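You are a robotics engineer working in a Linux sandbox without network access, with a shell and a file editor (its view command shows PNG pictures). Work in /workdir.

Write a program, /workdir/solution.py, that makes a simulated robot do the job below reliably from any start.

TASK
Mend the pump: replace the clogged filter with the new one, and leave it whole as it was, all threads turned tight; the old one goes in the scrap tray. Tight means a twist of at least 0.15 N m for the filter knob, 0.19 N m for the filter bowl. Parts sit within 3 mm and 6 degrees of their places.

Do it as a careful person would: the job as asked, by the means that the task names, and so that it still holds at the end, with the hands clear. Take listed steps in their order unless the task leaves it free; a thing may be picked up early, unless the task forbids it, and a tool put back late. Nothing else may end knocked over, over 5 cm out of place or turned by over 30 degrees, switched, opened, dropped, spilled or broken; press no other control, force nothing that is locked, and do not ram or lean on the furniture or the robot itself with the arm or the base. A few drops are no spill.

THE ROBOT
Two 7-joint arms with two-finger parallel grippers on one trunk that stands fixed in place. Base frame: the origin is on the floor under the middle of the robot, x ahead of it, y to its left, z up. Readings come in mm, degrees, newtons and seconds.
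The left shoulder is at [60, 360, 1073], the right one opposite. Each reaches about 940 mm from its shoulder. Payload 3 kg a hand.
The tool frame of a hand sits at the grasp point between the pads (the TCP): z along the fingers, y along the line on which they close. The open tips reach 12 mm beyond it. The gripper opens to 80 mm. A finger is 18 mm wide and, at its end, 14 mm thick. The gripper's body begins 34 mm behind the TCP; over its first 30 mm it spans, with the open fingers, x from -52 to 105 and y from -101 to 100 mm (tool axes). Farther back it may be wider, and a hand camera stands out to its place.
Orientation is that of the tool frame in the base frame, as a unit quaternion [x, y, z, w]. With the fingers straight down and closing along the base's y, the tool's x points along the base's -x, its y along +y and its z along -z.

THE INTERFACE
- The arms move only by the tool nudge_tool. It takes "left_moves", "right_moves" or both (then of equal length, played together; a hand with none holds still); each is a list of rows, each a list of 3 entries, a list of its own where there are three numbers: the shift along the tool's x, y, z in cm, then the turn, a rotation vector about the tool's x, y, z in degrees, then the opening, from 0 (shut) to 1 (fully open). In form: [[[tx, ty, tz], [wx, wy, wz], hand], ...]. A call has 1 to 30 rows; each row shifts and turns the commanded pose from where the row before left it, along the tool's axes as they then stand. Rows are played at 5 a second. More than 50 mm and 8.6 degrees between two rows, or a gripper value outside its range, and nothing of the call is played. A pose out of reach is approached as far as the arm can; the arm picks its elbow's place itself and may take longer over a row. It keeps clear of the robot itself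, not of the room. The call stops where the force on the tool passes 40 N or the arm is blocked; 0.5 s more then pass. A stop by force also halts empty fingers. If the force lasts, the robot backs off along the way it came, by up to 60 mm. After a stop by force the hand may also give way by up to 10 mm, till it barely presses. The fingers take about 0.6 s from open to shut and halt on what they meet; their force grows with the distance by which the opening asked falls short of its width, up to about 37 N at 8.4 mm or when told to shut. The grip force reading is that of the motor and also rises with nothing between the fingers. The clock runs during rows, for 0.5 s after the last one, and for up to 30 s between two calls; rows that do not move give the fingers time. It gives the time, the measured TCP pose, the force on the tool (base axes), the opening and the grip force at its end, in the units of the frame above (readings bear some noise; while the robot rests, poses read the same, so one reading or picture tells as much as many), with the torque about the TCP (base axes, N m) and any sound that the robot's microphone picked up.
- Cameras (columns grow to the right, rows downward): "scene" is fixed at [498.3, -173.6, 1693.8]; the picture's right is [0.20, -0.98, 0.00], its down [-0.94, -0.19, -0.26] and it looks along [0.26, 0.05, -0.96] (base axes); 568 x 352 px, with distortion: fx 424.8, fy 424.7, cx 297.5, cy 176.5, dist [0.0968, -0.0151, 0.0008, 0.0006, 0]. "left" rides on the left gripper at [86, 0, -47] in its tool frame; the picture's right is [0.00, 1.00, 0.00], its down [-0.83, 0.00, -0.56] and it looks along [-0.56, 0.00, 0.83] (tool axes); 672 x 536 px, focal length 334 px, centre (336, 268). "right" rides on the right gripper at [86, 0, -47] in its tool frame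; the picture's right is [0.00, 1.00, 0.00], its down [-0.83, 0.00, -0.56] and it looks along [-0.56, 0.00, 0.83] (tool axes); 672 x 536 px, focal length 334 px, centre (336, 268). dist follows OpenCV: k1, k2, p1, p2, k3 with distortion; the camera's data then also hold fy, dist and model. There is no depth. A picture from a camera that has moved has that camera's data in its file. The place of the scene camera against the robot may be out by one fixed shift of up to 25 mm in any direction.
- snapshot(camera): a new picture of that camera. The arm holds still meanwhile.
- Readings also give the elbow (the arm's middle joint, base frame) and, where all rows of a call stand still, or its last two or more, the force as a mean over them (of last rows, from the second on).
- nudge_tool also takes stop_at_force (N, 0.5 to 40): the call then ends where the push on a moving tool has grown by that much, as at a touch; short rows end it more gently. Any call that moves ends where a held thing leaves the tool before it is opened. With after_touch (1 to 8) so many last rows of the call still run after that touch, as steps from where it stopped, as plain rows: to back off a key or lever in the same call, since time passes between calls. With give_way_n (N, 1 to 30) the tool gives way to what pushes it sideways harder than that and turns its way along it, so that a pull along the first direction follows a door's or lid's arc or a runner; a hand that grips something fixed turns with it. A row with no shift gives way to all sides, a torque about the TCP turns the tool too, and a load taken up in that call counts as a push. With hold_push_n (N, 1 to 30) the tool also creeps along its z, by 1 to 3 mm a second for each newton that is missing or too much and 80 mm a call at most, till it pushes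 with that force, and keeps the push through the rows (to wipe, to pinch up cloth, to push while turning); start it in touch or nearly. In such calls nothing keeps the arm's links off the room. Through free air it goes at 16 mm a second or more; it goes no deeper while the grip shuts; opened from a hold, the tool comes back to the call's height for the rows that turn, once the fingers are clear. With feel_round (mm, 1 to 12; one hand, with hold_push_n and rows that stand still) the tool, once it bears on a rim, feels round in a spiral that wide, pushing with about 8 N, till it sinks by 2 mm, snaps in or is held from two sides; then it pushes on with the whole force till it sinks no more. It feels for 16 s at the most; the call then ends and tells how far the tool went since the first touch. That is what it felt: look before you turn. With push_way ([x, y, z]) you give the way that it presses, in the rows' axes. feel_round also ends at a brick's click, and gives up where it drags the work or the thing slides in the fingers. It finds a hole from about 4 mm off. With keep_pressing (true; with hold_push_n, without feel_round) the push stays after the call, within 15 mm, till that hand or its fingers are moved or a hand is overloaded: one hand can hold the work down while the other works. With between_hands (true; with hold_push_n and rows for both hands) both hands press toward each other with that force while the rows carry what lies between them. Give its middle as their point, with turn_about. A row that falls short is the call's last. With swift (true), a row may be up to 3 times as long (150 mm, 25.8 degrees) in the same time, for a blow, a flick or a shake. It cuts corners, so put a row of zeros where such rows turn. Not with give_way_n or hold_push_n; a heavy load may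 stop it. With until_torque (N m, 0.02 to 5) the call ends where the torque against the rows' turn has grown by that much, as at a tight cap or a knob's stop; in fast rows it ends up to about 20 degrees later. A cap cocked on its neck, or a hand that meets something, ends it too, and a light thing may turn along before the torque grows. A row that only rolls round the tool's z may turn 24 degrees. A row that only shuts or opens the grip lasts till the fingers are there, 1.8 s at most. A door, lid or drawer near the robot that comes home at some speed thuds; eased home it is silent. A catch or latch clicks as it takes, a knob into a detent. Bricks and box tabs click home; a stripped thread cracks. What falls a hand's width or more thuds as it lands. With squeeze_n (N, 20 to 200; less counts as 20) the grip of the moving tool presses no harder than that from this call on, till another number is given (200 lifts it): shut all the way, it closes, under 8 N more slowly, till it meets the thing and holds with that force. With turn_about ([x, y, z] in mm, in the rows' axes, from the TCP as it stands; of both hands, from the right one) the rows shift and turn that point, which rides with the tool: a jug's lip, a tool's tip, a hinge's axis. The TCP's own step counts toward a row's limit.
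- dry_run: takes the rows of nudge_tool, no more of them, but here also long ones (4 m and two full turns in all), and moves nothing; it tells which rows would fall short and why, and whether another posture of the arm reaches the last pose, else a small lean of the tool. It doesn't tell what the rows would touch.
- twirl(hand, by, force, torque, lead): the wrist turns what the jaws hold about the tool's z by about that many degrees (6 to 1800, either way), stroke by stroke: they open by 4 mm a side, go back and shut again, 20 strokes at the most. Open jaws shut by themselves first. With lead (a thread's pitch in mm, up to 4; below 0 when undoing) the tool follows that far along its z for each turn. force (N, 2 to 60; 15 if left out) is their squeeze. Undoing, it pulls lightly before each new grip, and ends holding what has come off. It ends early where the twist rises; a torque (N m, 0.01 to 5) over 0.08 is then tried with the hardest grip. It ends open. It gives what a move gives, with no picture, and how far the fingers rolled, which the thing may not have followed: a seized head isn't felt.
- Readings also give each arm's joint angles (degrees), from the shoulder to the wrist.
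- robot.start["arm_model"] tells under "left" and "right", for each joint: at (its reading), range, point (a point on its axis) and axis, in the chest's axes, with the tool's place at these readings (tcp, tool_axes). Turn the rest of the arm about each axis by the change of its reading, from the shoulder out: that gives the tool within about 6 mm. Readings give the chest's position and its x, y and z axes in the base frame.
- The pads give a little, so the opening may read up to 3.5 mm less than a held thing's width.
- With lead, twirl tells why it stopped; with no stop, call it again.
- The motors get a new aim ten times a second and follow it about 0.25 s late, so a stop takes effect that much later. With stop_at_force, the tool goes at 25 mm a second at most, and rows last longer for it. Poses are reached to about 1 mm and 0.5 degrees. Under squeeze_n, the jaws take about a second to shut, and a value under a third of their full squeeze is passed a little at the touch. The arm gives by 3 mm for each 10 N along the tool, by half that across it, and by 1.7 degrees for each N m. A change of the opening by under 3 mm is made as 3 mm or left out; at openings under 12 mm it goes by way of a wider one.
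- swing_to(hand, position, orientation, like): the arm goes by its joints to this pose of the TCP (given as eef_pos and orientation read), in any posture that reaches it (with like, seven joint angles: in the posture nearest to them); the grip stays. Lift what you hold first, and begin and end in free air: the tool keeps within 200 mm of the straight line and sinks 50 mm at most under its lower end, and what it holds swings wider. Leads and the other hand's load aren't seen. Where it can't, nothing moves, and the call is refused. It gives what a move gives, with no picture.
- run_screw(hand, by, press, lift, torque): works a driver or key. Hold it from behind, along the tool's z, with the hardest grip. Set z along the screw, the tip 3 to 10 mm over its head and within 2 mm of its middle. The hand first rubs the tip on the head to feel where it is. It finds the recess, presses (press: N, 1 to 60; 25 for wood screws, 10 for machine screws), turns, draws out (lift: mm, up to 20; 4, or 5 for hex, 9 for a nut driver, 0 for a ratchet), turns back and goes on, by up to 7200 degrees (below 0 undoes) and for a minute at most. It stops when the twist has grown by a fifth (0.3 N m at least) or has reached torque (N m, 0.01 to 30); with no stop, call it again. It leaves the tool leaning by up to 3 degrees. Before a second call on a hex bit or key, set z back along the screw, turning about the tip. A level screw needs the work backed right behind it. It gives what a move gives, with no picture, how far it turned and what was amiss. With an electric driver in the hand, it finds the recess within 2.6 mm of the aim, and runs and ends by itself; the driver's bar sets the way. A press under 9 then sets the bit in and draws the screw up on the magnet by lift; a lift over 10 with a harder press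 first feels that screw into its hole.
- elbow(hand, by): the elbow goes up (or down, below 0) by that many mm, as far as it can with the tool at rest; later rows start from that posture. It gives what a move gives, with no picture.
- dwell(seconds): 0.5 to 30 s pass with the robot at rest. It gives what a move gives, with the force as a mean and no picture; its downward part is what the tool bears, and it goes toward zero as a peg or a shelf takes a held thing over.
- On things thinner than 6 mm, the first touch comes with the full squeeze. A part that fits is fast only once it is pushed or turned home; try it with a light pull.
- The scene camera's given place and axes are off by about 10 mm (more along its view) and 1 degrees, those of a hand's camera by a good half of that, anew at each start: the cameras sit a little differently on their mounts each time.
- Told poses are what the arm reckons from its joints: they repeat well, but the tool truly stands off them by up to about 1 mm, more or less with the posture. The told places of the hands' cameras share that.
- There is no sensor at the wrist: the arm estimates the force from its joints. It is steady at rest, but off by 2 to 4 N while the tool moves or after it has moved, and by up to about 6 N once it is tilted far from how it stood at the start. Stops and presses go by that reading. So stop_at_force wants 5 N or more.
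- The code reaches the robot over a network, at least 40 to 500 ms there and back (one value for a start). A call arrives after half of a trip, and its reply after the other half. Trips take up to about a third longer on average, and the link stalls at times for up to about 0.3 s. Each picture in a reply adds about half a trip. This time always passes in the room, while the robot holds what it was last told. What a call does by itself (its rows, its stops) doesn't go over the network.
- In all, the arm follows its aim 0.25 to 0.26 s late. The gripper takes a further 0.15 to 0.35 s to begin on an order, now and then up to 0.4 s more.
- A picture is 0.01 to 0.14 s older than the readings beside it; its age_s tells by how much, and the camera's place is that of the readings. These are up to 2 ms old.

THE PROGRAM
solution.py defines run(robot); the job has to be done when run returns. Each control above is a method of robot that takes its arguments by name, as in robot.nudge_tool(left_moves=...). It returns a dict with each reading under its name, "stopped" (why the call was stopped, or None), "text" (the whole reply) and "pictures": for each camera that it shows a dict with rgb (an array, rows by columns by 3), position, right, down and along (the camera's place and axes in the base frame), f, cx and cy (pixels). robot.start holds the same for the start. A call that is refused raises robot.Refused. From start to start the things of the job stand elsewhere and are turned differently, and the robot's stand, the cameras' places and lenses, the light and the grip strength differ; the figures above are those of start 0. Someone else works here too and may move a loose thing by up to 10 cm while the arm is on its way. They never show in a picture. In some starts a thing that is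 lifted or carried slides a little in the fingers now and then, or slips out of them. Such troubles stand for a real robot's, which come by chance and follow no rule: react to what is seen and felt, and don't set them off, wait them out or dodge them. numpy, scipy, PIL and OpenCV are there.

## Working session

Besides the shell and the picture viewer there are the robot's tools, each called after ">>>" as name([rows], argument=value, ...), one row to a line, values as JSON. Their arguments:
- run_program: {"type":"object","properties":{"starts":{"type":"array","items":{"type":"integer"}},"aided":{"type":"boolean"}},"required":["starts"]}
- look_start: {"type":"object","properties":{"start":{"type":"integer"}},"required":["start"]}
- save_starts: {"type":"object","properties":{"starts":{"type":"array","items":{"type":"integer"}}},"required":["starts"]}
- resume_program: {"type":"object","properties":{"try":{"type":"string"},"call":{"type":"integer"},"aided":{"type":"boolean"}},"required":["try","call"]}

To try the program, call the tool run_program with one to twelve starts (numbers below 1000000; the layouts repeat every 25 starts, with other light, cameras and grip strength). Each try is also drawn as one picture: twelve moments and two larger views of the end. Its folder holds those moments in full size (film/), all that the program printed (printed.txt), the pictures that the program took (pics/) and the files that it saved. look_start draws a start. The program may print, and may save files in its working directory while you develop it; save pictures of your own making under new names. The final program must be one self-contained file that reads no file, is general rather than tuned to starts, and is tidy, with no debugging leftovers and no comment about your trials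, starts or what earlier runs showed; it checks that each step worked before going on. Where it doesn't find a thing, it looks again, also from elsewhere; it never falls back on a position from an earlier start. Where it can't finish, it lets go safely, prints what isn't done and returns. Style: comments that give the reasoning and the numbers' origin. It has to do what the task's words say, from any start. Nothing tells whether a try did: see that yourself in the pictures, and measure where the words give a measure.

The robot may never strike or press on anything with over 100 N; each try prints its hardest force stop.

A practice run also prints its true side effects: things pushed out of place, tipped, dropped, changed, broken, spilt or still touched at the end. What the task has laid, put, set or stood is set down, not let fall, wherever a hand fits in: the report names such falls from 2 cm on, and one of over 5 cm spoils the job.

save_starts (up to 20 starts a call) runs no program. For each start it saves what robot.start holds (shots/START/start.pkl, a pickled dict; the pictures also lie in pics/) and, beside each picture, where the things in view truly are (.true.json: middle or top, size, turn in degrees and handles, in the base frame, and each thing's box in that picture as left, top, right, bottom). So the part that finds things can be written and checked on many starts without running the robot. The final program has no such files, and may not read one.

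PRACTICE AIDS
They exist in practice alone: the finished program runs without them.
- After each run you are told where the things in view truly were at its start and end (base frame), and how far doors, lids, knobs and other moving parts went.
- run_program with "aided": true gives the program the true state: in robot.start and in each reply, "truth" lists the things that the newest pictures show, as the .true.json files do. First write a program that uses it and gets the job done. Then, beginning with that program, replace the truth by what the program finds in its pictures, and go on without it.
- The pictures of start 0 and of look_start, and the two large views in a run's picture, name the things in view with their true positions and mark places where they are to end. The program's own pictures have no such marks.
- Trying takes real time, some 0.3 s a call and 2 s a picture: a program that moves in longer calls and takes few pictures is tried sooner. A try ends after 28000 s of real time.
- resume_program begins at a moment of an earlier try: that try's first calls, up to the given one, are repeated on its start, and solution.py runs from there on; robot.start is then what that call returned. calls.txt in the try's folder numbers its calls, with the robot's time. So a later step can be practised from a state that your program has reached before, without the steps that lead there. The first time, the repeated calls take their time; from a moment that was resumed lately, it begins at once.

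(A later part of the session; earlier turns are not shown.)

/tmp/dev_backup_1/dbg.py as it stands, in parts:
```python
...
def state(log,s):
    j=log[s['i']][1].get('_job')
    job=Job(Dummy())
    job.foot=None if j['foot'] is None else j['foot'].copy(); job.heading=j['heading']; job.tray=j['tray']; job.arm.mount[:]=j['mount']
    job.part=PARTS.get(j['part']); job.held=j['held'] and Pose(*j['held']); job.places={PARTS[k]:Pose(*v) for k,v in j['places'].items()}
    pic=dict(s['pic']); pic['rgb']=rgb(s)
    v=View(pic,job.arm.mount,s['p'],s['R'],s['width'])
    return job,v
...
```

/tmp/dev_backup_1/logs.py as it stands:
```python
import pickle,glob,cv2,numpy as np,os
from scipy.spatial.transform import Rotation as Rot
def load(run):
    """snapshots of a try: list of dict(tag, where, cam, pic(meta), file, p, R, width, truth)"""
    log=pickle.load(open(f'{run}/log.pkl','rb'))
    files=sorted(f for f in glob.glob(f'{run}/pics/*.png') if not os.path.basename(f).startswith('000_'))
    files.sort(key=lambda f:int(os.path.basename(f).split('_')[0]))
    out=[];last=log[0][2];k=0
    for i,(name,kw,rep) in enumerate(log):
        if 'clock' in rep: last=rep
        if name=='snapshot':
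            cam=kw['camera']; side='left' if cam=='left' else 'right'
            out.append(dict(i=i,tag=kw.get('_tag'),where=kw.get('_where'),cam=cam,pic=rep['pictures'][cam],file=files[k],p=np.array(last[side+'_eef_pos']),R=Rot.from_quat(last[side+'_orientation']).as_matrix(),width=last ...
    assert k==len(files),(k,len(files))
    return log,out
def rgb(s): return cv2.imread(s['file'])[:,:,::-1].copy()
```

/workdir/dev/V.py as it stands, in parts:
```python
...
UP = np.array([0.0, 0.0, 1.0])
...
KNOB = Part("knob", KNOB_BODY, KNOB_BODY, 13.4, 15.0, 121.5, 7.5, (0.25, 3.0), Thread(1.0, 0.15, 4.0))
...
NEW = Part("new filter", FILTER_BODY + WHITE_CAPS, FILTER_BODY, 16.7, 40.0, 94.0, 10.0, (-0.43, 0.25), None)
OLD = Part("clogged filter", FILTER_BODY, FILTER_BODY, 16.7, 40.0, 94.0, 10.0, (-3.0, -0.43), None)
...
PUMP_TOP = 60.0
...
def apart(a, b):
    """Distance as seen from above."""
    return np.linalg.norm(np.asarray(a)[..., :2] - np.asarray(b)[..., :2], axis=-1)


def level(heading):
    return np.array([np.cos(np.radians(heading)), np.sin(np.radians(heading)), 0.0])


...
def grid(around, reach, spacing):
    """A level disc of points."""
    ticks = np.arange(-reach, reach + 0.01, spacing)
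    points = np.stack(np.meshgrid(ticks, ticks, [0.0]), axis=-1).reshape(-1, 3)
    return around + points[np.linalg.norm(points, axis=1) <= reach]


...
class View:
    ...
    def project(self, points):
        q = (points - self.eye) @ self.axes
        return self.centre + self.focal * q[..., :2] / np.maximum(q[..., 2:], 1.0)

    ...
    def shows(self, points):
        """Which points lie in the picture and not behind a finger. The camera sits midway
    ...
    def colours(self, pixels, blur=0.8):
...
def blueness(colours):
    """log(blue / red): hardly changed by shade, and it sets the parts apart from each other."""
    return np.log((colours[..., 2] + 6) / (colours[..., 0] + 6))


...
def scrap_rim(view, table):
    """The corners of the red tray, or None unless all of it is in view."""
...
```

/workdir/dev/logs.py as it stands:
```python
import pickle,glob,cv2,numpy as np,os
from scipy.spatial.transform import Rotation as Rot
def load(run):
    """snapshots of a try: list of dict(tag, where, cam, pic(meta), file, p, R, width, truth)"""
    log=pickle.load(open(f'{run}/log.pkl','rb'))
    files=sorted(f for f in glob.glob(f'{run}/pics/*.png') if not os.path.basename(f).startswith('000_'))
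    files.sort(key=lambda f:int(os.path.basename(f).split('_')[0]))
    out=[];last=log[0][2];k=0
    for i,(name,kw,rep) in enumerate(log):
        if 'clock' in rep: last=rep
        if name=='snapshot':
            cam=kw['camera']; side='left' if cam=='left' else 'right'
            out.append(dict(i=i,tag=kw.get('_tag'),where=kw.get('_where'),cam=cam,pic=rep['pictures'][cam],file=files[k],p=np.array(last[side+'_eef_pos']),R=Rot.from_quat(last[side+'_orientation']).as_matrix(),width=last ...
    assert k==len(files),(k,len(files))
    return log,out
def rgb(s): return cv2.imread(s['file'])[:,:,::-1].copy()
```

>>> run_program(starts=[17,4,31,38,45,52], aided=true)

```text
start 17: the program ran to its end; ended at 889 s after 345 calls; force stops 0; side effects: none; picture: runs/052_start17/film.png
truly, at the start (base frame, mm): vacuum therapy pump middle [745.0, -132.0, 802.0], turned -45.0 degrees; filter middle [779.0, -410.0, 764.0], turned -81.0 degrees; filter knob middle [770.0, -157.0, 861.0], turned -45.0 degrees; filter bowl middle [770.0, -157.0, 844.0], turned -45.0 degrees; clogged filter middle [770.0, -157.0, 834.0], turned -45.0 degrees; scrap top [829.0, 87.0, 744.0], turned -96.0 degrees
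truly, at the end (base frame, mm): vacuum therapy pump middle [745.0, -132.0, 802.0], turned -45.0 degrees; filter middle [771.0, -157.0, 834.0], turned -21.0 degrees; filter knob middle [771.0, -158.0, 861.0], turned -163.0 degrees; filter bowl middle [771.0, -158.0, 844.0], turned 5.0 degrees; clogged filter middle [805.0, 74.0, 764.0], turned -15.0 degrees; scrap top [829.0, 87.0, 744.0], turned -96.0 degrees; spares tray middle [828.0, -372.0, 746.0], turned -81.0 degrees
Trying to take the bowl off: it slipped out of the fingers.
Trying to put the new filter on: it slipped out of the fingers.
The knob took a twist of 0.47 N m.
The bowl took a twist of 0.91 N m.
Done: the filter is changed, and knob and bowl are tight.

start 4: the program ran to its end; ended at 907 s after 296 calls; force stops 0; side effects: none; picture: runs/052_start4/film.png
truly, at the start (base frame, mm): vacuum therapy pump middle [709.0, -143.0, 802.0], turned -88.0 degrees; filter middle [733.0, -374.0, 764.0], turned -112.0 degrees; filter knob middle [711.0, -179.0, 861.0], turned -88.0 degrees; filter bowl middle [711.0, -179.0, 844.0], turned -88.0 degrees; clogged filter middle [711.0, -179.0, 834.0], turned -88.0 degrees; scrap top [808.0, 107.0, 744.0], turned -109.0 degrees; scrap tray middle [808.0, 107.0, 754.0], turned -109.0 degrees
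truly, at the end (base frame, mm): vacuum therapy pump middle [709.0, -143.0, 802.0], turned -88.0 degrees; filter middle [710.0, -178.0, 834.0], turned -114.0 degrees; filter knob middle [710.0, -179.0, 861.0], turned 170.0 degrees; filter bowl middle [710.0, -179.0, 844.0], turned 92.0 degrees; clogged filter middle [797.0, 94.0, 764.0], turned -56.0 degrees; scrap top [808.0, 107.0, 744.0], turned -109.0 degrees; spares tray middle [796.0, -366.0, 746.0], turned -112.0 degrees
The knob took a twist of 0.42 N m.
The bowl took a twist of 1.08 N m.
Done: the filter is changed, and knob and bowl are tight.

start 31: the program ran to its end; ended at 891 s after 290 calls; force stops 0; side effects: none; picture: runs/052_start31/film.png
truly, at the start (base frame, mm): vacuum therapy pump middle [693.0, -138.0, 802.0], turned -37.0 degrees; filter middle [731.0, -383.0, 764.0], turned -87.0 degrees; filter knob middle [722.0, -160.0, 861.0], turned -37.0 degrees; filter bowl middle [722.0, -160.0, 844.0], turned -37.0 degrees; clogged filter middle [722.0, -160.0, 834.0], turned -37.0 degrees; scrap top [776.0, 65.0, 744.0], turned -66.0 degrees
truly, at the end (base frame, mm): vacuum therapy pump middle [693.0, -139.0, 802.0], turned -38.0 degrees; filter middle [722.0, -161.0, 834.0], turned -87.0 degrees; filter knob middle [722.0, -161.0, 861.0], turned -142.0 degrees; filter bowl middle [722.0, -161.0, 844.0], turned 142.0 degrees; clogged filter middle [743.0, 49.0, 764.0], turned -35.0 degrees; scrap top [776.0, 65.0, 744.0], turned -66.0 degrees; spares tray middle [784.0, -350.0, 746.0], turned -87.0 degrees; scrap tray middle [776.0, 65.0, 754.0], turned -66.0 degrees
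The knob took a twist of 0.55 N m.
The bowl took a twist of 0.80 N m.
Done: the filter is changed, and knob and bowl are tight.

start 38: the program ran to its end; ended at 853 s after 314 calls; force stops 0; side effects: none; picture: runs/052_start38/film.png
truly, at the start (base frame, mm): vacuum therapy pump middle [843.0, -177.0, 802.0], turned -129.0 degrees; filter middle [733.0, -466.0, 764.0], turned -73.0 degrees; filter knob middle [820.0, -205.0, 861.0], turned -129.0 degrees; filter bowl middle [820.0, -205.0, 844.0], turned -129.0 degrees; clogged filter middle [820.0, -205.0, 834.0], turned -129.0 degrees; scrap top [835.0, 61.0, 744.0], turned -92.0 degrees; scrap tray middle [835.0, 61.0, 754.0], turned -92.0 degrees; spares tray middle [777.0, -422.0, 746.0], turned -73.0 degrees
truly, at the end (base frame, mm): vacuum therapy pump middle [842.0, -177.0, 802.0], turned -129.0 degrees; filter middle [819.0, -205.0, 834.0], turned -72.0 degrees; filter knob middle [820.0, -205.0, 861.0], turned 81.0 degrees; filter bowl middle [820.0, -205.0, 844.0], turned -129.0 degrees; clogged filter middle [807.0, 65.0, 764.0], turned -101.0 degrees; scrap top [835.0, 61.0, 744.0], turned -92.0 degrees; spares tray middle [777.0, -422.0, 746.0], turned -73.0 degrees
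The knob took a twist of 0.45 N m.
The bowl took a twist of 1.01 N m.
Done: the filter is changed, and knob and bowl are tight.

start 45: the program ran to its end; ended at 897 s after 305 calls; force stops 0; side effects: none; picture: runs/052_start45/film.png
truly, at the start (base frame, mm): vacuum therapy pump middle [728.0, -140.0, 802.0], turned -101.0 degrees; filter middle [749.0, -370.0, 764.0], turned -100.0 degrees; filter knob middle [721.0, -176.0, 861.0], turned -101.0 degrees; filter bowl middle [721.0, -176.0, 844.0], turned -101.0 degrees; clogged filter middle [721.0, -176.0, 834.0], turned -101.0 degrees; scrap top [739.0, 62.0, 744.0], turned -113.0 degrees; scrap tray middle [739.0, 62.0, 754.0], turned -113.0 degrees
truly, at the end (base frame, mm): vacuum therapy pump middle [727.0, -141.0, 802.0], turned -102.0 degrees; filter middle [719.0, -177.0, 834.0], turned -101.0 degrees; filter knob middle [719.0, -177.0, 861.0], turned -127.0 degrees; filter bowl middle [719.0, -177.0, 844.0], turned -102.0 degrees; clogged filter middle [737.0, 62.0, 764.0], turned -70.0 degrees; scrap top [739.0, 62.0, 744.0], turned -113.0 degrees; spares tray middle [809.0, -350.0, 746.0], turned -100.0 degrees; scrap tray middle [739.0, 62.0, 754.0], turned -113.0 degrees
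The knob took a twist of 0.42 N m.
The bowl took a twist of 0.80 N m.
Done: the filter is changed, and knob and bowl are tight.

start 52: the program ran to its end; ended at 869 s after 294 calls; force stops 0; side effects: none; picture: runs/052_start52/film.png
truly, at the start (base frame, mm): vacuum therapy pump middle [684.0, -138.0, 802.0], turned -91.0 degrees; filter middle [728.0, -395.0, 764.0], turned -94.0 degrees; filter knob middle [684.0, -174.0, 861.0], turned -91.0 degrees; filter bowl middle [684.0, -174.0, 844.0], turned -91.0 degrees; clogged filter middle [684.0, -174.0, 834.0], turned -91.0 degrees; scrap top [813.0, 55.0, 744.0], turned -93.0 degrees; scrap tray middle [813.0, 55.0, 754.0], turned -93.0 degrees
truly, at the end (base frame, mm): vacuum therapy pump middle [683.0, -139.0, 802.0], turned -90.0 degrees; filter middle [683.0, -174.0, 834.0], turned -95.0 degrees; filter knob middle [683.0, -175.0, 861.0], turned -122.0 degrees; filter bowl middle [683.0, -175.0, 844.0], turned -41.0 degrees; clogged filter middle [783.0, 56.0, 764.0], turned -60.0 degrees; scrap top [813.0, 55.0, 744.0], turned -93.0 degrees; spares tray middle [785.0, -369.0, 746.0], turned -94.0 degrees
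The knob took a twist of 0.49 N m.
The bowl took a twist of 0.89 N m.
Done: the filter is changed, and knob and bowl are tight.
```

View /workdir/runs/052_start17/film.png

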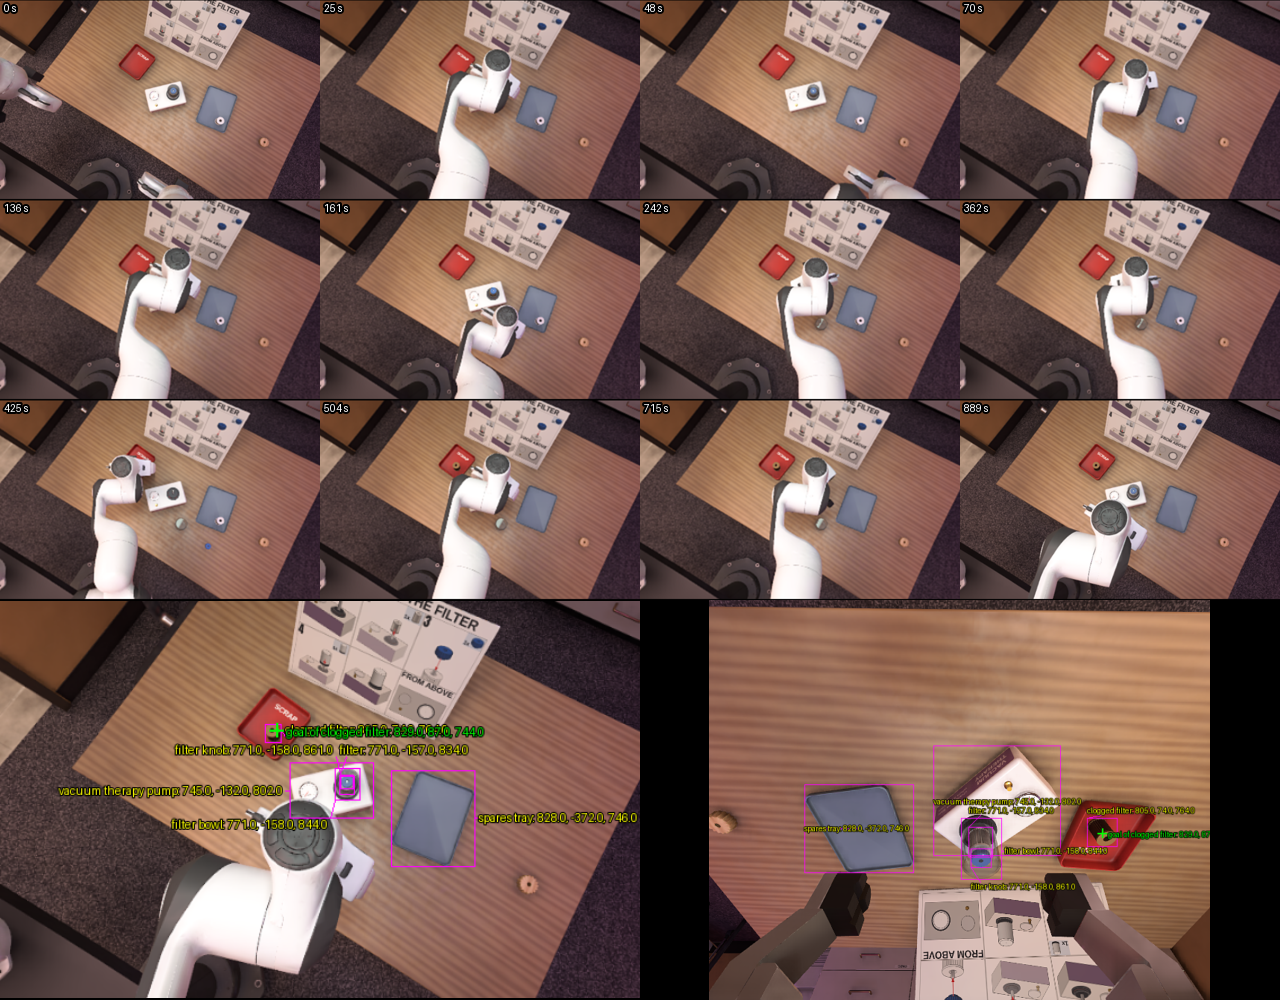

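```bash
cd /workdir; python3 dev/trace.py runs/052_start17 | awk 'NR>20 && NR<150' | cut -c1-210
```

```text
20 nudge go<rise<over<survey<find_pump t=33 p=[ 769.6 -156.2  939.8] y=-0 l=0 w=79.8
21 nudge go<over<survey<find_pump t=36 p=[ 561.3 -479.8 1061.3] y=0 l=0 w=79.8
22 snaps survey<find_pump foot=[ 770.3 -155.7  740.5] P[745,-132,802]y-45 N[779,-410,764] K[770,-157,861] B[770,-157,844] O[770,-157,834]
23 nudge go<over<search<find t=39 p=[ 591.3 -189.2 1060.7] y=-0 l=0 w=79.8
24 snaps search<find foot=[ 770.3 -155.7  740.5] P[745,-132,802]y-45 N[779,-410,764] K[770,-157,861] B[770,-157,844] O[770,-157,834]
25 nudge go<over<search<find t=48 p=[ 560.1 -481.3 1058.1] y=0 l=0 w=79.8
26 snaps search<find foot=[ 770.3 -155.7  740.5] P[745,-132,802]y-45 N[779,-410,764] K[770,-157,861] B[770,-157,844] O[770,-157,834]
27 nudge go<over<visit_stem<search<find<take_off t=58 p=[ 770.6 -156.   940.5] y=-0 l=0 w=79.8
28 snaps visit_stem<search<find<take_off foot=[ 770.3 -155.7  740.5] P[745,-132,802]y-45 N[779,-410,764] K[770,-157,861] B[770,-157,844] O[770,-157,834]
29 nudge go<over<visit_stem<straddle<unscrew<take_off t=59 p=[ 770.6 -154.1  939.9] y=-0 l=0 w=79.8
30 snaps visit_stem<straddle<unscrew<take_off foot=[ 770.4 -155.1  740.5] P[745,-132,802]y-45 N[779,-410,764] K[770,-157,861] B[770,-157,844] O[770,-157,834]
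31 nudge go<straddle<unscrew<take_off t=61 p=[ 770.5 -156.9  902.2] y=0 l=0 w=72.8
32 nudge go<straddle<unscrew<take_off t=62 p=[ 769.9 -155.7  902.5] y=-0 l=0 w=72.8
33 nudge feel<take<straddle<unscrew<take_off t=65 p=[ 770.1 -155.2  864.7] y=-0 l=0 w=72.8
34 nudge go<take<straddle<unscrew<take_off t=65 p=[ 770.1 -155.3  864.7] y=-0 l=0 w=72.8
35 nudge jaws<take<straddle<unscrew<take_off t=67 p=[ 770.3 -155.9  864.8] y=-0 l=0 w=54.9
36 nudge roll<unscrew<take_off t=70 p=[ 770.3 -155.9  865.1] y=40 l=0 w=54.9
37 twirl twirl<unscrew<take_off t=119 p=[ 770.2 -155.7  876.2] y=-130 l=1 w=54.9 STOP it has come off its thread and is still held
38 nudge jaws<twirl<unscrew<take_off t=120 p=[ 770.2 -155.8  876. ] y=-130 l=1 w=54.9
39 nudge feel<draw_off<unscrew<take_off t=124 p=[ 770.2 -155.7  881.4] y=-130 l=0 w=54.9
40 nudge feel<draw_off<unscrew<take_off t=125 p=[ 770.3 -156.   888.3] y=-130 l=1 w=54.9
41 nudge go<rise<draw_off<unscrew<take_off t=126 p=[ 770.1 -155.6  941. ] y=-130 l=0 w=0.0 STOP stopped in row 3 (right hand): the held thing left the tool;
42 dwell recover t=129 p=[ 770.1 -155.7  941.1] y=-130 l=0 w=0.0
43 nudge jaws<let_go<recover t=130 p=[ 770.1 -155.7  941.1] y=-130 l=0 w=17.9
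44 nudge go<over<visit_stem<search<find<take_off t=136 p=[ 769.7 -155.5  941.3] y=0 l=0 w=17.9
45 snaps visit_stem<search<find<take_off foot=[ 770.3 -155.5  740.5] P[745,-132,802]y-45 N[779,-410,764] K[770,-157,861] B[770,-157,850] O[770,-157,834]
46 nudge go<over<visit_stem<straddle<unscrew<take_off t=137 p=[ 771.  -156.2  940.1] y=-0 l=0 w=17.9
47 snaps visit_stem<straddle<unscrew<take_off foot=[ 770.8 -156.1  740.5] P[745,-132,802]y-45 N[779,-410,764] K[770,-157,861] B[770,-157,850] O[770,-157,834]
48 nudge go<straddle<unscrew<take_off t=139 p=[ 770.7 -155.5  908. ] y=0 l=0 w=72.0
49 nudge feel<take<straddle<unscrew<take_off t=142 p=[ 770.8 -155.   870.7] y=0 l=0 w=72.0
50 nudge go<take<straddle<unscrew<take_off t=143 p=[ 771.3 -156.3  869.8] y=-0 l=0 w=72.0
51 nudge go<take<straddle<unscrew<take_off t=144 p=[ 770.7 -155.2  870.5] y=-0 l=0 w=72.0
52 nudge jaws<take<straddle<unscrew<take_off t=146 p=[ 770.9 -155.8  870.6] y=-0 l=0 w=54.6
53 nudge feel<draw_off<unscrew<take_off t=150 p=[ 770.7 -155.3  876.1] y=-0 l=1 w=54.6
54 nudge feel<draw_off<unscrew<take_off t=151 p=[ 770.8 -155.6  883. ] y=-0 l=0 w=54.6
55 nudge go<rise<draw_off<unscrew<take_off t=152 p=[ 771.  -155.6  940.1] y=-0 l=0 w=54.6
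56 dry x1 OK
57 nudge go<over<set_down<park<take_off t=157 p=[ 671.4 -260.2  850.4] y=0 l=0 w=54.6
58 nudge go<set_down<park<take_off t=158 p=[ 669.6 -259.5  833.3] y=-0 l=0 w=54.6
59 nudge feel<set_down<park<take_off t=161 p=[ 669.9 -259.8  798.5] y=-0 l=1 w=54.6 STOP stopped in row 12 (right hand): the force on the tool change
60 nudge jaws<let_go<set_down<park<take_off t=162 p=[ 669.9 -259.7  798.5] y=-0 l=1 w=72.8
61 nudge go<set_down<park<take_off t=163 p=[ 670.2 -259.7  838.3] y=-0 l=0 w=72.8
62 nudge go<rise<over<visit_stem<search<find<take_off t=165 p=[ 669.6 -259.3  940.6] y=-0 l=0 w=72.8
63 nudge go<over<visit_stem<search<find<take_off t=167 p=[ 771.5 -155.6  941.4] y=-0 l=0 w=72.8
64 snaps visit_stem<search<find<take_off foot=[ 770.9 -155.5  740.5] P[745,-132,802]y-45 N[779,-410,764] K[770,-157,861] B[669,-261,777] O[770,-157,834]
65 nudge go<over<visit_stem<straddle<unscrew<take_off t=168 p=[ 770.9 -155.   939.6] y=-0 l=0 w=72.8
66 snaps visit_stem<straddle<unscrew<take_off foot=[ 770.9 -154.8  740.5] P[745,-132,802]y-45 N[779,-410,764] K[770,-157,861] B[669,-261,777] O[770,-157,834]
67 nudge go<straddle<unscrew<take_off t=170 p=[ 770.4 -154.7  888.9] y=0 l=0 w=44.8
68 nudge feel<take<straddle<unscrew<take_off t=172 p=[ 770.8 -155.4  869.8] y=0 l=1 w=44.8
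69 nudge go<take<straddle<unscrew<take_off t=173 p=[ 769.9 -156.   868.5] y=-0 l=0 w=44.8
70 nudge go<take<straddle<unscrew<take_off t=173 p=[ 770.8 -155.4  869.1] y=-0 l=0 w=44.8
71 nudge jaws<take<straddle<unscrew<take_off t=175 p=[ 770.9 -155.8  869.1] y=-0 l=0 w=26.9
72 nudge roll<unscrew<take_off t=177 p=[ 770.9 -155.5  869.2] y=40 l=0 w=26.9
73 twirl twirl<unscrew<take_off t=242 p=[ 770.5 -155.9  872.1] y=-130 l=0 w=41.7
74 nudge jaws<twirl<unscrew<take_off t=244 p=[ 770.5 -155.9  872.1] y=-130 l=0 w=44.8
75 nudge go<rise<over<visit_stem<straddle<unscrew<take_off t=245 p=[ 770.2 -155.9  941. ] y=-130 l=0 w=44.8
76 nudge go<over<visit_stem<straddle<unscrew<take_off t=251 p=[ 769.9 -155.1  940.4] y=-0 l=0 w=44.8
77 snaps visit_stem<straddle<unscrew<take_off foot=[ 770.5 -155.4  740.5] P[745,-132,802]y-45 N[779,-410,764] K[771,-157,864] B[669,-261,777] O[771,-157,834]
78 nudge go<straddle<unscrew<take_off t=253 p=[ 771.5 -156.4  892.3] y=-0 l=0 w=44.8
79 nudge go<straddle<unscrew<take_off t=254 p=[ 770.8 -155.7  891.6] y=0 l=0 w=44.8
80 nudge feel<take<straddle<unscrew<take_off t=256 p=[ 771.1 -155.3  871.7] y=0 l=0 w=44.8
81 nudge go<take<straddle<unscrew<take_off t=257 p=[ 771.  -155.5  871.5] y=-0 l=0 w=44.8
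82 nudge jaws<take<straddle<unscrew<take_off t=258 p=[ 770.8 -155.7  871.3] y=-0 l=0 w=26.9
83 twirl twirl<unscrew<take_off t=325 p=[ 770.5 -155.8  874.2] y=-130 l=0 w=42.6
84 nudge jaws<twirl<unscrew<take_off t=326 p=[ 770.5 -155.9  874.2] y=-130 l=0 w=45.4
85 nudge go<rise<over<visit_stem<straddle<unscrew<take_off t=328 p=[ 771.2 -156.2  940.8] y=-130 l=0 w=45.4
86 nudge go<over<visit_stem<straddle<unscrew<take_off t=334 p=[ 770.7 -155.8  940.4] y=-0 l=0 w=45.4
87 snaps visit_stem<straddle<unscrew<take_off foot=[ 771.  -155.6  740.5] P[745,-132,802]y-45 N[779,-410,764] K[771,-157,867] B[669,-261,777] O[771,-157,834]
88 nudge go<straddle<unscrew<take_off t=336 p=[ 771.2 -155.5  894.6] y=0 l=0 w=45.4
89 nudge feel<take<straddle<unscrew<take_off t=338 p=[ 770.9 -155.5  874.4] y=0 l=0 w=45.4
90 nudge go<take<straddle<unscrew<take_off t=338 p=[ 771.2 -154.7  874.1] y=0 l=0 w=45.4
91 nudge jaws<take<straddle<unscrew<take_off t=340 p=[ 771.4 -155.7  873.8] y=-0 l=0 w=27.2
92 twirl twirl<unscrew<take_off t=362 p=[ 770.7 -155.3  880.4] y=-140 l=0 w=27.4 STOP it has come off its thread and is still held
93 nudge jaws<twirl<unscrew<take_off t=364 p=[ 770.8 -155.4  880.4] y=-140 l=0 w=27.2
94 nudge feel<draw_off<unscrew<take_off t=368 p=[ 770.9 -155.6  885.5] y=-140 l=0 w=27.2
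95 nudge feel<draw_off<unscrew<take_off t=369 p=[ 770.9 -155.3  892.3] y=-140 l=0 w=27.2
96 nudge go<rise<draw_off<unscrew<take_off t=370 p=[ 770.7 -155.5  897.2] y=-140 l=0 w=27.2
97 dry x1 OK
98 nudge go<over<set_down<park<take_off t=377 p=[ 665.7 -386.6  806.9] y=28 l=0 w=26.3
99 nudge go<over<set_down<park<take_off t=379 p=[ 651.  -419.6  806.7] y=0 l=0 w=26.0
100 nudge go<set_down<park<take_off t=380 p=[ 649.8 -420.1  790.8] y=-0 l=0 w=26.0
101 nudge feel<set_down<park<take_off t=383 p=[ 650.  -419.9  760.5] y=-0 l=0 w=26.0 STOP stopped in row 11 (right hand): the force on the tool change
102 nudge feel<set_down<park<take_off t=384 p=[ 650.2 -419.7  762.6] y=-0 l=0 w=26.0
103 nudge feel<set_down<park<take_off t=385 p=[ 649.7 -420.2  760.8] y=-0 l=0 w=26.0 STOP stopped in row 3 (right hand): the force on the tool changed
104 nudge jaws<let_go<set_down<park<take_off t=386 p=[ 649.7 -420.2  760.8] y=-0 l=0 w=44.0
105 nudge go<set_down<park<take_off t=388 p=[ 649.5 -420.1  800.5] y=-0 l=0 w=44.0
106 nudge go<rise<over<find_tray<scrapped<scrap t=390 p=[ 649.2 -421.2  940.6] y=0 l=1 w=44.0
107 nudge go<over<find_tray<scrapped<scrap t=393 p=[690.5   6.6 949.4] y=30 l=0 w=44.0
108 snaps find_tray<scrapped<scrap foot=[ 771.  -155.2  740.5] P[745,-132,802]y-45 N[779,-410,764] K[650,-421,747] B[669,-261,777] O[771,-157,834]
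109 nudge go<over<visit_stem<search<find<scrapped<scrap t=395 p=[ 771.9 -153.6  940.2] y=0 l=1 w=44.0
110 snaps visit_stem<search<find<scrapped<scrap foot=[ 771.  -155.2  740.5] P[745,-132,802]y-45 N[779,-410,764] K[650,-421,747] B[669,-261,777] O[771,-157,834]
111 nudge go<over<visit_stem<straddle<scrap t=396 p=[ 771.6 -156.8  939.9] y=0 l=0 w=44.0
112 snaps visit_stem<straddle<scrap foot=[ 771.1 -155.8  740.5] P[745,-132,802]y-45 N[779,-410,764] K[650,-421,747] B[669,-261,777] O[771,-157,834]
113 nudge go<straddle<scrap t=398 p=[ 770.8 -155.3  875. ] y=0 l=0 w=51.0
114 nudge feel<take<straddle<scrap t=400 p=[ 770.6 -154.8  844.2] y=0 l=0 w=51.0
115 nudge go<take<straddle<scrap t=401 p=[ 770.3 -156.   843.6] y=0 l=0 w=51.0
116 nudge go<take<straddle<scrap t=402 p=[ 771.5 -155.6  844.7] y=-0 l=0 w=51.0
117 nudge go<take<straddle<scrap t=403 p=[ 770.2 -154.9  844.5] y=0 l=0 w=51.0
118 nudge jaws<take<straddle<scrap t=405 p=[ 770.3 -155.   843.8] y=0 l=0 w=33.6
119 nudge feel<draw_off<scrap t=409 p=[ 770.4 -155.2  848.8] y=0 l=0 w=33.6
120 nudge feel<draw_off<scrap t=410 p=[ 770.1 -155.4  856.1] y=0 l=0 w=33.6
121 nudge go<rise<draw_off<scrap t=411 p=[ 770.1 -155.1  912.8] y=0 l=0 w=33.6
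145 dry x24 OK
146 nudge go<over<set_down<scrap t=418 p=[795.3  70.2 824.5] y=30 l=20 w=33.6
147 nudge go<set_down<scrap t=419 p=[794.9  69.3 813.5] y=30 l=20 w=33.6
148 nudge feel<set_down<scrap t=422 p=[795.   69.5 777.9] y=30 l=20 w=33.6 STOP stopped in row 13 (right hand): the force on the tool change
149 nudge jaws<let_go<set_down<scrap t=423 p=[795.   69.4 777.8] y=30 l=20 w=51.5
150 nudge go<set_down<scrap t=424 p=[783.3  62.5 815.3] y=30 l=20 w=51.5
151 nudge go<rise<over<find_tray<scrapped<scrap t=426 p=[783.3  62.8 943.1] y=30 l=20 w=51.5
152 nudge go<over<find_tray<scrapped<scrap t=428 p=[690.8   7.4 951.3] y=30 l=1 w=51.5
153 snaps find_tray<scrapped<scrap foot=[ 770.8 -155.5  740.5] P[745,-132,802]y-45 N[779,-410,764] K[650,-421,747] B[669,-261,777] O[805,74,764]
154 nudge go<over<search<find<scrapped<scrap t=429 p=[699.4  13.5 940.6] y=-0 l=1 w=51.5
155 snaps search<find<scrapped<scrap foot=[ 770.8 -155.5  740.5] P[745,-132,802]y-45 N[779,-410,764] K[650,-421,747] B[669,-261,777] O[805,74,764]
156 nudge go<over<search<find<put_on t=434 p=[ 780.8 -411.3  939.3] y=0 l=0 w=51.5
157 snaps search<find<put_on foot=[ 770.8 -155.5  740.5] P[745,-132,802]y-45 N[779,-410,764] K[650,-421,747] B[669,-261,777] O[805,74,764]
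158 dry x1 OK
159 nudge go<over<pick_up<fetch<put_on t=436 p=[ 778.4 -408.8  940.3] y=0 l=0 w=51.5
160 nudge go<pick_up<fetch<put_on t=438 p=[ 779.  -409.6  826.1] y=-0 l=0 w=51.5
161 snaps look_closely<pick_up<fetch<put_on foot=[ 770.8 -155.5  740.5] P[745,-132,802]y-45 N[779,-410,764] K[650,-421,747] B[669,-261,777] O[805,74,764]
162 nudge go<pick_up<fetch<put_on t=439 p=[ 778.7 -408.6  815.1] y=0 l=0 w=51.5
163 nudge feel<take<pick_up<fetch<put_on t=442 p=[ 778.3 -408.4  775.8] y=0 l=0 w=51.5
164 nudge go<take<pick_up<fetch<put_on t=442 p=[ 779.1 -408.2  774.5] y=0 l=0 w=51.5
165 nudge go<take<pick_up<fetch<put_on t=443 p=[ 778.2 -408.3  776.3] y=0 l=0 w=51.5
166 nudge go<take<pick_up<fetch<put_on t=444 p=[ 778.3 -407.9  775. ] y=0 l=0 w=51.5
167 nudge jaws<take<pick_up<fetch<put_on t=446 p=[ 778.3 -407.9  775.1] y=-0 l=0 w=33.6
168 nudge go<over<line_up<lower_onto_stem<put_on t=450 p=[ 772.9 -248.3  846.5] y=0 l=0 w=0.0 STOP stopped in row 15 (right hand): the held thing left the tool
169 dwell recover t=452 p=[ 772.8 -248.2  846.4] y=0 l=0 w=0.0
170 nudge jaws<let_go<recover t=453 p=[ 772.8 -248.2  846.4] y=0 l=0 w=17.9
171 nudge go<rise<recover t=454 p=[ 772.7 -248.1  940.3] y=0 l=0 w=17.9
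```

```bash
cd /workdir; cat > /tmp/c.py <<'E'
import pickle,glob,numpy as np
np.set_printoptions(precision=1,suppress=True,linewidth=200)
rows=[]
for f in sorted(glob.glob('shots/*/start.pkl'))+sorted(glob.glob('runs/052*/log.pkl')):
    s=pickle.load(open(f,'rb'))
    if isinstance(s,list): s=s[0][2]
    p=s['pictures']['right']
    k=[k for k in s if 'chest' in k]
    print(f, [k for k in p if k not in ('rgb','position','right','down','along')], round(p['f']), p['cx'], p.get('rgb',np.zeros((0,0))).shape, np.array(s[k[0]]), np.array(s[k[1]])[0].round(3), np.array(s['right_eef_pos']), np.array(s['left_eef_pos']))
E
python3 /tmp/c.py | cut -c1-220
```

```text
shots/0/start.pkl ['f', 'cx', 'cy', 'age_s'] 334 336.0 (536, 672, 3) [  -0.2    0.3 1073. ] [ 1. -0.  0.] [ 420.  -320.  1026.3] [ 478.7   79.1 1049.7]
shots/1/start.pkl ['f', 'cx', 'cy', 'age_s'] 334 336.0 (536, 672, 3) [   0.1   -0.  1073. ] [ 1. -0.  0.] [ 430.9 -283.7 1057.7] [ 635.7   22.5 1098.5]
shots/10/start.pkl ['f', 'cx', 'cy', 'age_s'] 334 336.0 (536, 672, 3) [   0.     0.1 1072.9] [1. 0. 0.] [ 470.6 -455.8 1030.1] [ 647.1   21.7 1097.2]
shots/11/start.pkl ['f', 'cx', 'cy', 'age_s'] 334 336.0 (536, 672, 3) [   0.1   -0.1 1073. ] [1. 0. 0.] [ 486.4 -336.7 1120.3] [ 404.9   67.6 1092.2]
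shots/12/start.pkl ['f', 'cx', 'cy', 'age_s'] 334 336.0 (536, 672, 3) [   0.     0.  1073.1] [1. 0. 0.] [ 480.1 -356.7 1085.9] [ 406.7   55.4 1108.7]
shots/13/start.pkl ['f', 'cx', 'cy', 'age_s'] 334 336.0 (536, 672, 3) [  -0.1    0.  1073.1] [ 1. -0.  0.] [ 450.  -324.  1112.9] [ 683.2  117.6 1051.2]
shots/14/start.pkl ['f', 'cx', 'cy', 'age_s'] 334 336.0 (536, 672, 3) [   0.1    0.1 1073. ] [1. 0. 0.] [ 546.4 -351.6 1117.7] [ 407.8   48.9 1072.1]
shots/15/start.pkl ['f', 'cx', 'cy', 'age_s'] 334 336.0 (536, 672, 3) [   0.    0. 1073.] [ 1. -0.  0.] [ 428.6 -423.2 1043.9] [ 538.4    1.4 1085.5]
shots/16/start.pkl ['f', 'cx', 'cy', 'age_s'] 334 336.0 (536, 672, 3) [  -0.     0.1 1073. ] [ 1. -0.  0.] [ 441.9 -311.7 1072.5] [ 407.1   52.1 1047.9]
shots/17/start.pkl ['f', 'cx', 'cy', 'age_s'] 334 336.0 (536, 672, 3) [  -0.     0.1 1073.2] [1. 0. 0.] [ 452.8 -332.9 1085.2] [ 498.9  153.2 1132.2]
shots/18/start.pkl ['f', 'cx', 'cy', 'age_s'] 334 336.0 (536, 672, 3) [   0.   -0. 1073.] [1. 0. 0.] [ 456.8 -254.5 1097.8] [ 616.1  183.3 1112.6]
shots/19/start.pkl ['f', 'cx', 'cy', 'age_s'] 334 336.0 (536, 672, 3) [  -0.1    0.1 1072.9] [ 1. -0.  0.] [ 503.1 -325.4 1083.7] [ 481.1   63.3 1030.8]
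shots/2/start.pkl ['f', 'cx', 'cy', 'age_s'] 334 336.0 (536, 672, 3) [   0.1   -0.1 1073.1] [ 1. -0.  0.] [ 558.2 -414.4 1050.8] [ 407.7   46.4 1104. ]
shots/20/start.pkl ['f', 'cx', 'cy', 'age_s'] 334 336.0 (536, 672, 3) [   0.2    0.1 1073. ] [1. 0. 0.] [ 537.7 -377.7 1094. ] [ 407.5   46.3 1058.5]
shots/21/start.pkl ['f', 'cx', 'cy', 'age_s'] 334 336.0 (536, 672, 3) [   0.    -0.1 1073.1] [1. 0. 0.] [ 470.7 -359.1 1046.5] [ 333.5   36.7 1128.7]
shots/22/start.pkl ['f', 'cx', 'cy', 'age_s'] 334 336.0 (536, 672, 3) [   0.    -0.  1073.1] [ 1. -0.  0.] [ 440.1 -338.2 1059. ] [ 609.2  186.7 1052.9]
shots/23/start.pkl ['f', 'cx', 'cy', 'age_s'] 334 336.0 (536, 672, 3) [   0.1   -0.1 1073. ] [1. 0. 0.] [ 520.6 -282.8 1116. ] [ 610.1  175.3 1085.6]
shots/24/start.pkl ['f', 'cx', 'cy', 'age_s'] 334 336.0 (536, 672, 3) [  -0.1    0.  1073. ] [1. 0. 0.] [ 465.3 -267.1 1042.9] [ 481.7   55.7 1032.8]
shots/3/start.pkl ['f', 'cx', 'cy', 'age_s'] 334 336.0 (536, 672, 3) [   0.     0.2 1072.9] [1. 0. 0.] [ 476.6 -358.2 1095.5] [ 405.4   63.3 1112.9]
shots/4/start.pkl ['f', 'cx', 'cy', 'age_s'] 334 336.0 (536, 672, 3) [   0.1   -0.  1073.1] [ 1. -0.  0.] [ 452.2 -320.  1095.4] [ 632.6  178.3 1131.2]
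shots/5/start.pkl ['f', 'cx', 'cy', 'age_s'] 334 336.0 (536, 672, 3) [   0.     0.  1073.2] [ 1. -0.  0.] [ 543. -425. 1114.] [ 611.3  143.8 1115. ]
shots/6/start.pkl ['f', 'cx', 'cy', 'age_s'] 334 336.0 (536, 672, 3) [  -0.1   -0.2 1073.1] [ 1. -0.  0.] [ 415.6 -306.6 1126. ] [ 479.2   77.6 1055.9]
shots/7/start.pkl ['f', 'cx', 'cy', 'age_s'] 334 336.0 (536, 672, 3) [   0.1    0.  1073. ] [ 1. -0.  0.] [ 463.5 -296.  1026.2] [ 597.8  192.3 1053.5]
shots/8/start.pkl ['f', 'cx', 'cy', 'age_s'] 334 336.0 (536, 672, 3) [   0.1   -0.  1072.9] [1. 0. 0.] [ 430.2 -365.8 1082.5] [ 506.7  116.4 1114.1]
shots/9/start.pkl ['f', 'cx', 'cy', 'age_s'] 334 336.0 (536, 672, 3) [   0.1   -0.1 1073.1] [1. 0. 0.] [ 554.9 -416.  1116.2] [ 662.8  164.6 1089.8]
runs/052_start17/log.pkl ['f', 'cx', 'cy', 'age_s'] 334 336.0 (0, 0) [  -0.     0.1 1073.2] [1. 0. 0.] [ 452.8 -332.9 1085.2] [ 498.9  153.2 1132.2]
runs/052_start31/log.pkl ['f', 'cx', 'cy', 'age_s'] 334 336.0 (0, 0) [  -0.2    0.1 1072.9] [1. 0. 0.] [ 435.  -346.9 1064.6] [ 408.8   39.5 1048.4]
runs/052_start38/log.pkl ['f', 'cx', 'cy', 'age_s'] 334 336.0 (0, 0) [  -0.    -0.  1072.9] [ 1. -0.  0.] [ 548.4 -430.7 1085.1] [ 684.9  119.1 1092.3]
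runs/052_start4/log.pkl ['f', 'cx', 'cy', 'age_s'] 334 336.0 (0, 0) [   0.1   -0.  1073.1] [ 1. -0.  0.] [ 452.2 -320.  1095.4] [ 632.6  178.3 1131.2]
runs/052_start45/log.pkl ['f', 'cx', 'cy', 'age_s'] 334 336.0 (0, 0) [  -0.1   -0.  1073. ] [ 1. -0.  0.] [ 438.4 -295.5 1119.6] [ 668.3  139.9 1036.6]
runs/052_start52/log.pkl ['f', 'cx', 'cy', 'age_s'] 334 336.0 (0, 0) [  -0.1    0.  1072.9] [ 1. -0.  0.] [ 513.2 -322.3 1103.2] [ 630.4  157.7 1106.1]
```

```bash
cd /workdir; cat > /tmp/c.py <<'E'
import pickle,glob,numpy as np
np.set_printoptions(precision=0,suppress=True,linewidth=200)
seen=set()
for f in sorted(glob.glob('runs/*/log.pkl')):
    try: log=pickle.load(open(f,'rb'))
    except Exception as e: continue
    if len(log)<150 or 'start22' in f: continue
    last={}; held={}
    out=[]; slips=0
    for i,e in enumerate(log):
        name,kw,rep=e[:3]
        if rep.get('stopped') and 'left the tool' in rep['stopped']: slips+=1
        p=rep.get('right_eef_pos')
        if p is not None and rep.get('right_width',80)<60:
            for n,(m,j) in last.items():
                if np.linalg.norm(np.array(p)-m)<45: held[n]=i
        for t in rep.get('truth') or []:
            n=t.get('name'); m=t.get('middle',t.get('top'))
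            if m is None: continue
            m=np.array(m,float)
            if n in last and np.linalg.norm(m-last[n][0])>12 and held.get(n,-1)<last[n][1]:
                out.append((n,last[n][1],i,last[n][0],m,kw.get('_tag')))
            last[n]=(m,i)
    print(f[5:-8],len(log),'slips',slips,out[:3])
E
python3 /tmp/c.py | cut -c1-330
```

```text
013_start1 250 slips 0 []
013_start9 251 slips 0 []
017_start0 155 slips 0 []
018_start0 326 slips 0 []
018_start3 343 slips 0 []
021_start1 311 slips 0 []
021_start15 289 slips 0 []
021_start16 301 slips 0 []
021_start17 214 slips 1 []
021_start18 358 slips 0 []
021_start9 381 slips 2 []
022_start3 459 slips 0 []
023_start17 339 slips 1 []
023_start19 278 slips 0 []
023_start2 286 slips 0 []
023_start20 268 slips 0 []
023_start21 289 slips 0 []
023_start23 294 slips 0 []
023_start24 378 slips 0 []
028_start24 160 slips 0 []
032_start24 224 slips 0 []
040_start17 212 slips 1 []
040_start24 313 slips 0 []
040_start4 269 slips 1 []
040_start5 308 slips 0 []
041_start4 601 slips 1 []
052_start17 346 slips 2 []
052_start31 291 slips 0 []
052_start38 315 slips 0 []
052_start4 297 slips 0 []
052_start45 306 slips 0 []
052_start52 295 slips 0 []
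```

```bash
cd /workdir; cat > /tmp/g.py <<'E'
from dbg import *
import glob
for run in sorted(glob.glob('runs/052*'))+['runs/040_start24','runs/040_start5']:
    log,snaps=load(run)
    s=[s for s in snaps if log[s['i']][1]['_tag'].startswith('find_tray')][0]
    job,v=state(log,s)
    rim=scrap_rim(v,job.foot[2])
    pts=grid(rim.mean(0)+4*UP,45,5); c=v.colours(v.project(pts))
    ratio=c[:,0]/c[:,1:].max(1)
    w=grid(np.r_[600,-300,job.foot[2]],60,5)
    s2=[s for s in snaps if log[s['i']][1]['_tag'].startswith('survey')][0]
    _,v2=state(log,s2); cw=v2.colours(v2.project(w))
    # blueness of the parts
    out=[]
    for part,tag in ((KNOB,'visit_stem<straddle<screw_home'),(NEW,'look_closely'),(OLD,'visit_stem<straddle<scrap')):
        s3=[s for s in snaps if log[s['i']][1]['_tag'].startswith(tag)][0]
        j3,v3=state(log,s3); m=j3.places[part].middle
        body=m+np.random.default_rng(0).uniform(-0.45,0.45,(60,3))*part.radius
        out.append(np.median(blueness(v3.colours(v3.project(body)))))
    print(run,'tray',np.percentile(ratio,[20,50]),'wood',np.percentile(cw[:,0]/cw[:,1:].max(1),[50,99]),'blue knob/new/old',np.array(out),'wood',np.median(blueness(cw)).round(2))
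E
dev/py /tmp/g.py; cat dev/ed.py
```

```text
runs/052_start17 tray [3.35 3.48] wood [1.32 1.35] blue knob/new/old [ 0.7  -0.31 -0.78] wood -0.49
runs/052_start31 tray [2.72 2.81] wood [1.28 1.32] blue knob/new/old [ 0.67 -0.22 -0.63] wood -0.42
runs/052_start38 tray [3.35 3.49] wood [1.38 1.43] blue knob/new/old [ 0.56 -0.31 -0.7 ] wood -0.55
runs/052_start4 tray [3.27 3.39] wood [1.33 1.37] blue knob/new/old [ 0.7  -0.22 -0.65] wood -0.47
runs/052_start45 tray [3.06 3.14] wood [1.33 1.37] blue knob/new/old [ 0.7  -0.2  -0.64] wood -0.47
def edit(p, pairs):
    s=open(p).read()
    for a,b in pairs:
        assert s.count(a)==1,(s.count(a),a)
        s=s.replace(a,b)
    open(p,'w').write(s)
def between(p,start,end,new):
    s=open(p).read(); assert s.count(start)==1,(s.count(start),start); i=s.index(start); j=s.index(end,i) if end else len(s)
    open(p,'w').write(s[:i]+new+s[j:])
H,V,A,J=('/workdir/dev/'+n for n in ('p1_head.py','p2_vis.py','p3_arm.py','p4_job.py'))Traceback (most recent call last):
  File "/tmp/g.py", line 11, in <module>
    s2=[s for s in snaps if log[s['i']][1]['_tag'].startswith('survey')][0]
       ~~~~~~~~~~~~~~~~~~~~~~~~~~~~~~~~~~~~~~~~~~~~~~~~~~~~~~~~~~~~~~~~~^^^
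IndexError: list index out of range
```

```bash
cd /workdir; cat > /tmp/g.py <<'E'
from dbg import *
import glob
def tint(v,part,m):
    body=m+np.random.default_rng(0).uniform(-0.45,0.45,(60,3))*part.radius
    return np.median(blueness(v.colours(v.project(body))))
names={'filter':NEW,'clogged filter':OLD,'filter knob':KNOB}
done=set()
for run in sorted(glob.glob('runs/0[245]*'),reverse=True):
    k=run.split('_')[1]
    if k in done: continue
    try:
        log,snaps=load(run)
        if len(log)<140 or not any('find_pump' in e[1].get('_tag',e[1].get('_where','')) for e in log): continue
    except Exception as e: continue
    res={NEW:[],OLD:[],KNOB:[]}; white=[]
    for s in snaps:
        e=log[s['i']]
        if not e[1].get('_job') or e[1]['_job']['heading'] is None: continue
        try: job,v=state(log,s)
        except Exception as ex: continue
        tr={t['name']:np.array(t.get('middle',t.get('top')),float) for t in e[2].get('truth') or []}
        if apart(v.tcp,job.foot)<10 and len(white)<3:
            around=job.foot+PUMP_TOP*UP+45*np.array([level(h) for h in range(0,360,10)])
            c=v.colours(v.project(around)); c=c[c.sum(1)>=np.median(c.sum(1))]
            white.append(np.median(blueness(c)))
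        bowl_on='filter bowl' in tr and apart(tr['filter bowl'],job.foot)<10
        knob_on='filter knob' in tr and apart(tr['filter knob'],job.foot)<10
        for n,p in names.items():
            if n in tr and v.shows(tr[n][None])[0] and apart(tr[n],v.tcp)<300:
                if apart(tr[n],job.foot)<10 and p is not KNOB and (bowl_on or knob_on): continue
                if apart(tr[n],v.tcp)>60 and apart(tr[n],job.foot)>10 and p is not NEW: continue
                res[p].append(tint(v,p,tr[n]))
    if not white or not res[NEW]: continue
    done.add(k)
    print(run[5:],'white %.2f'%np.median(white),*[(p.name[:3],np.percentile(r,[0,25,50,100])) for p,r in res.items() if r])
E
dev/py /tmp/g.py
```

```text
Traceback (most recent call last):
  File "/tmp/g.py", line 26, in <module>
    bowl_on='filter bowl' in tr and apart(tr['filter bowl'],job.foot)<10
                                    ~~~~~^^^^^^^^^^^^^^^^^^^^^^^^^^^^
  File "/workdir/dev/full.py", line 93, in apart
    return np.linalg.norm(np.asarray(a)[..., :2] - np.asarray(b)[..., :2], axis=-1)
                          ~~~~~~~~~~~~~^^^^^^^^^
IndexError: too many indices for array: array is 0-dimensional, but 1 were indexed
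```

```bash
cd /workdir; sed -i "s/for t in e\[2\].get('truth') or \[\]}/for t in e[2].get('truth') or [] if t.get('middle') is not None}/" /tmp/g.py; dev/py /tmp/g.py
```

```text
(no output)
```

```bash
cd /workdir; python3 - <<'E'
import pickle
log=pickle.load(open('runs/052_start17/log.pkl','rb'))
print(log[28][2]['truth'][1])
E
cat dev/logs.py
```

```text
{'name': 'filter', 'centre': [779.0, -410.0, 764.0], 'size': [34.0, 32.0, 40.0], 'yaw': -81.0, 'tilt': 0, 'foot_top_z': [744.0, 784.0]}
import pickle,glob,cv2,numpy as np,os
from scipy.spatial.transform import Rotation as Rot
def load(run):
    """snapshots of a try: list of dict(tag, where, cam, pic(meta), file, p, R, width, truth)"""
    log=pickle.load(open(f'{run}/log.pkl','rb'))
    files=sorted(f for f in glob.glob(f'{run}/pics/*.png') if not os.path.basename(f).startswith('000_'))
    files.sort(key=lambda f:int(os.path.basename(f).split('_')[0]))
    out=[];last=log[0][2];k=0
    for i,(name,kw,rep) in enumerate(log):
        if 'clock' in rep: last=rep
        if name=='snapshot':
            cam=kw['camera']; side='left' if cam=='left' else 'right'
            out.append(dict(i=i,tag=kw.get('_tag'),where=kw.get('_where'),cam=cam,pic=rep['pictures'][cam],file=files[k],p=np.array(last[side+'_eef_pos']),R=Rot.from_quat(last[side+'_orientation']).as_matrix(),width=last[side+'_width'],truth={t['name']:t for t in rep.get('truth') or []},run=run)); k+=1
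    assert k==len(files),(k,len(files))
    return log,out
def rgb(s): return cv2.imread(s['file'])[:,:,::-1].copy()
```

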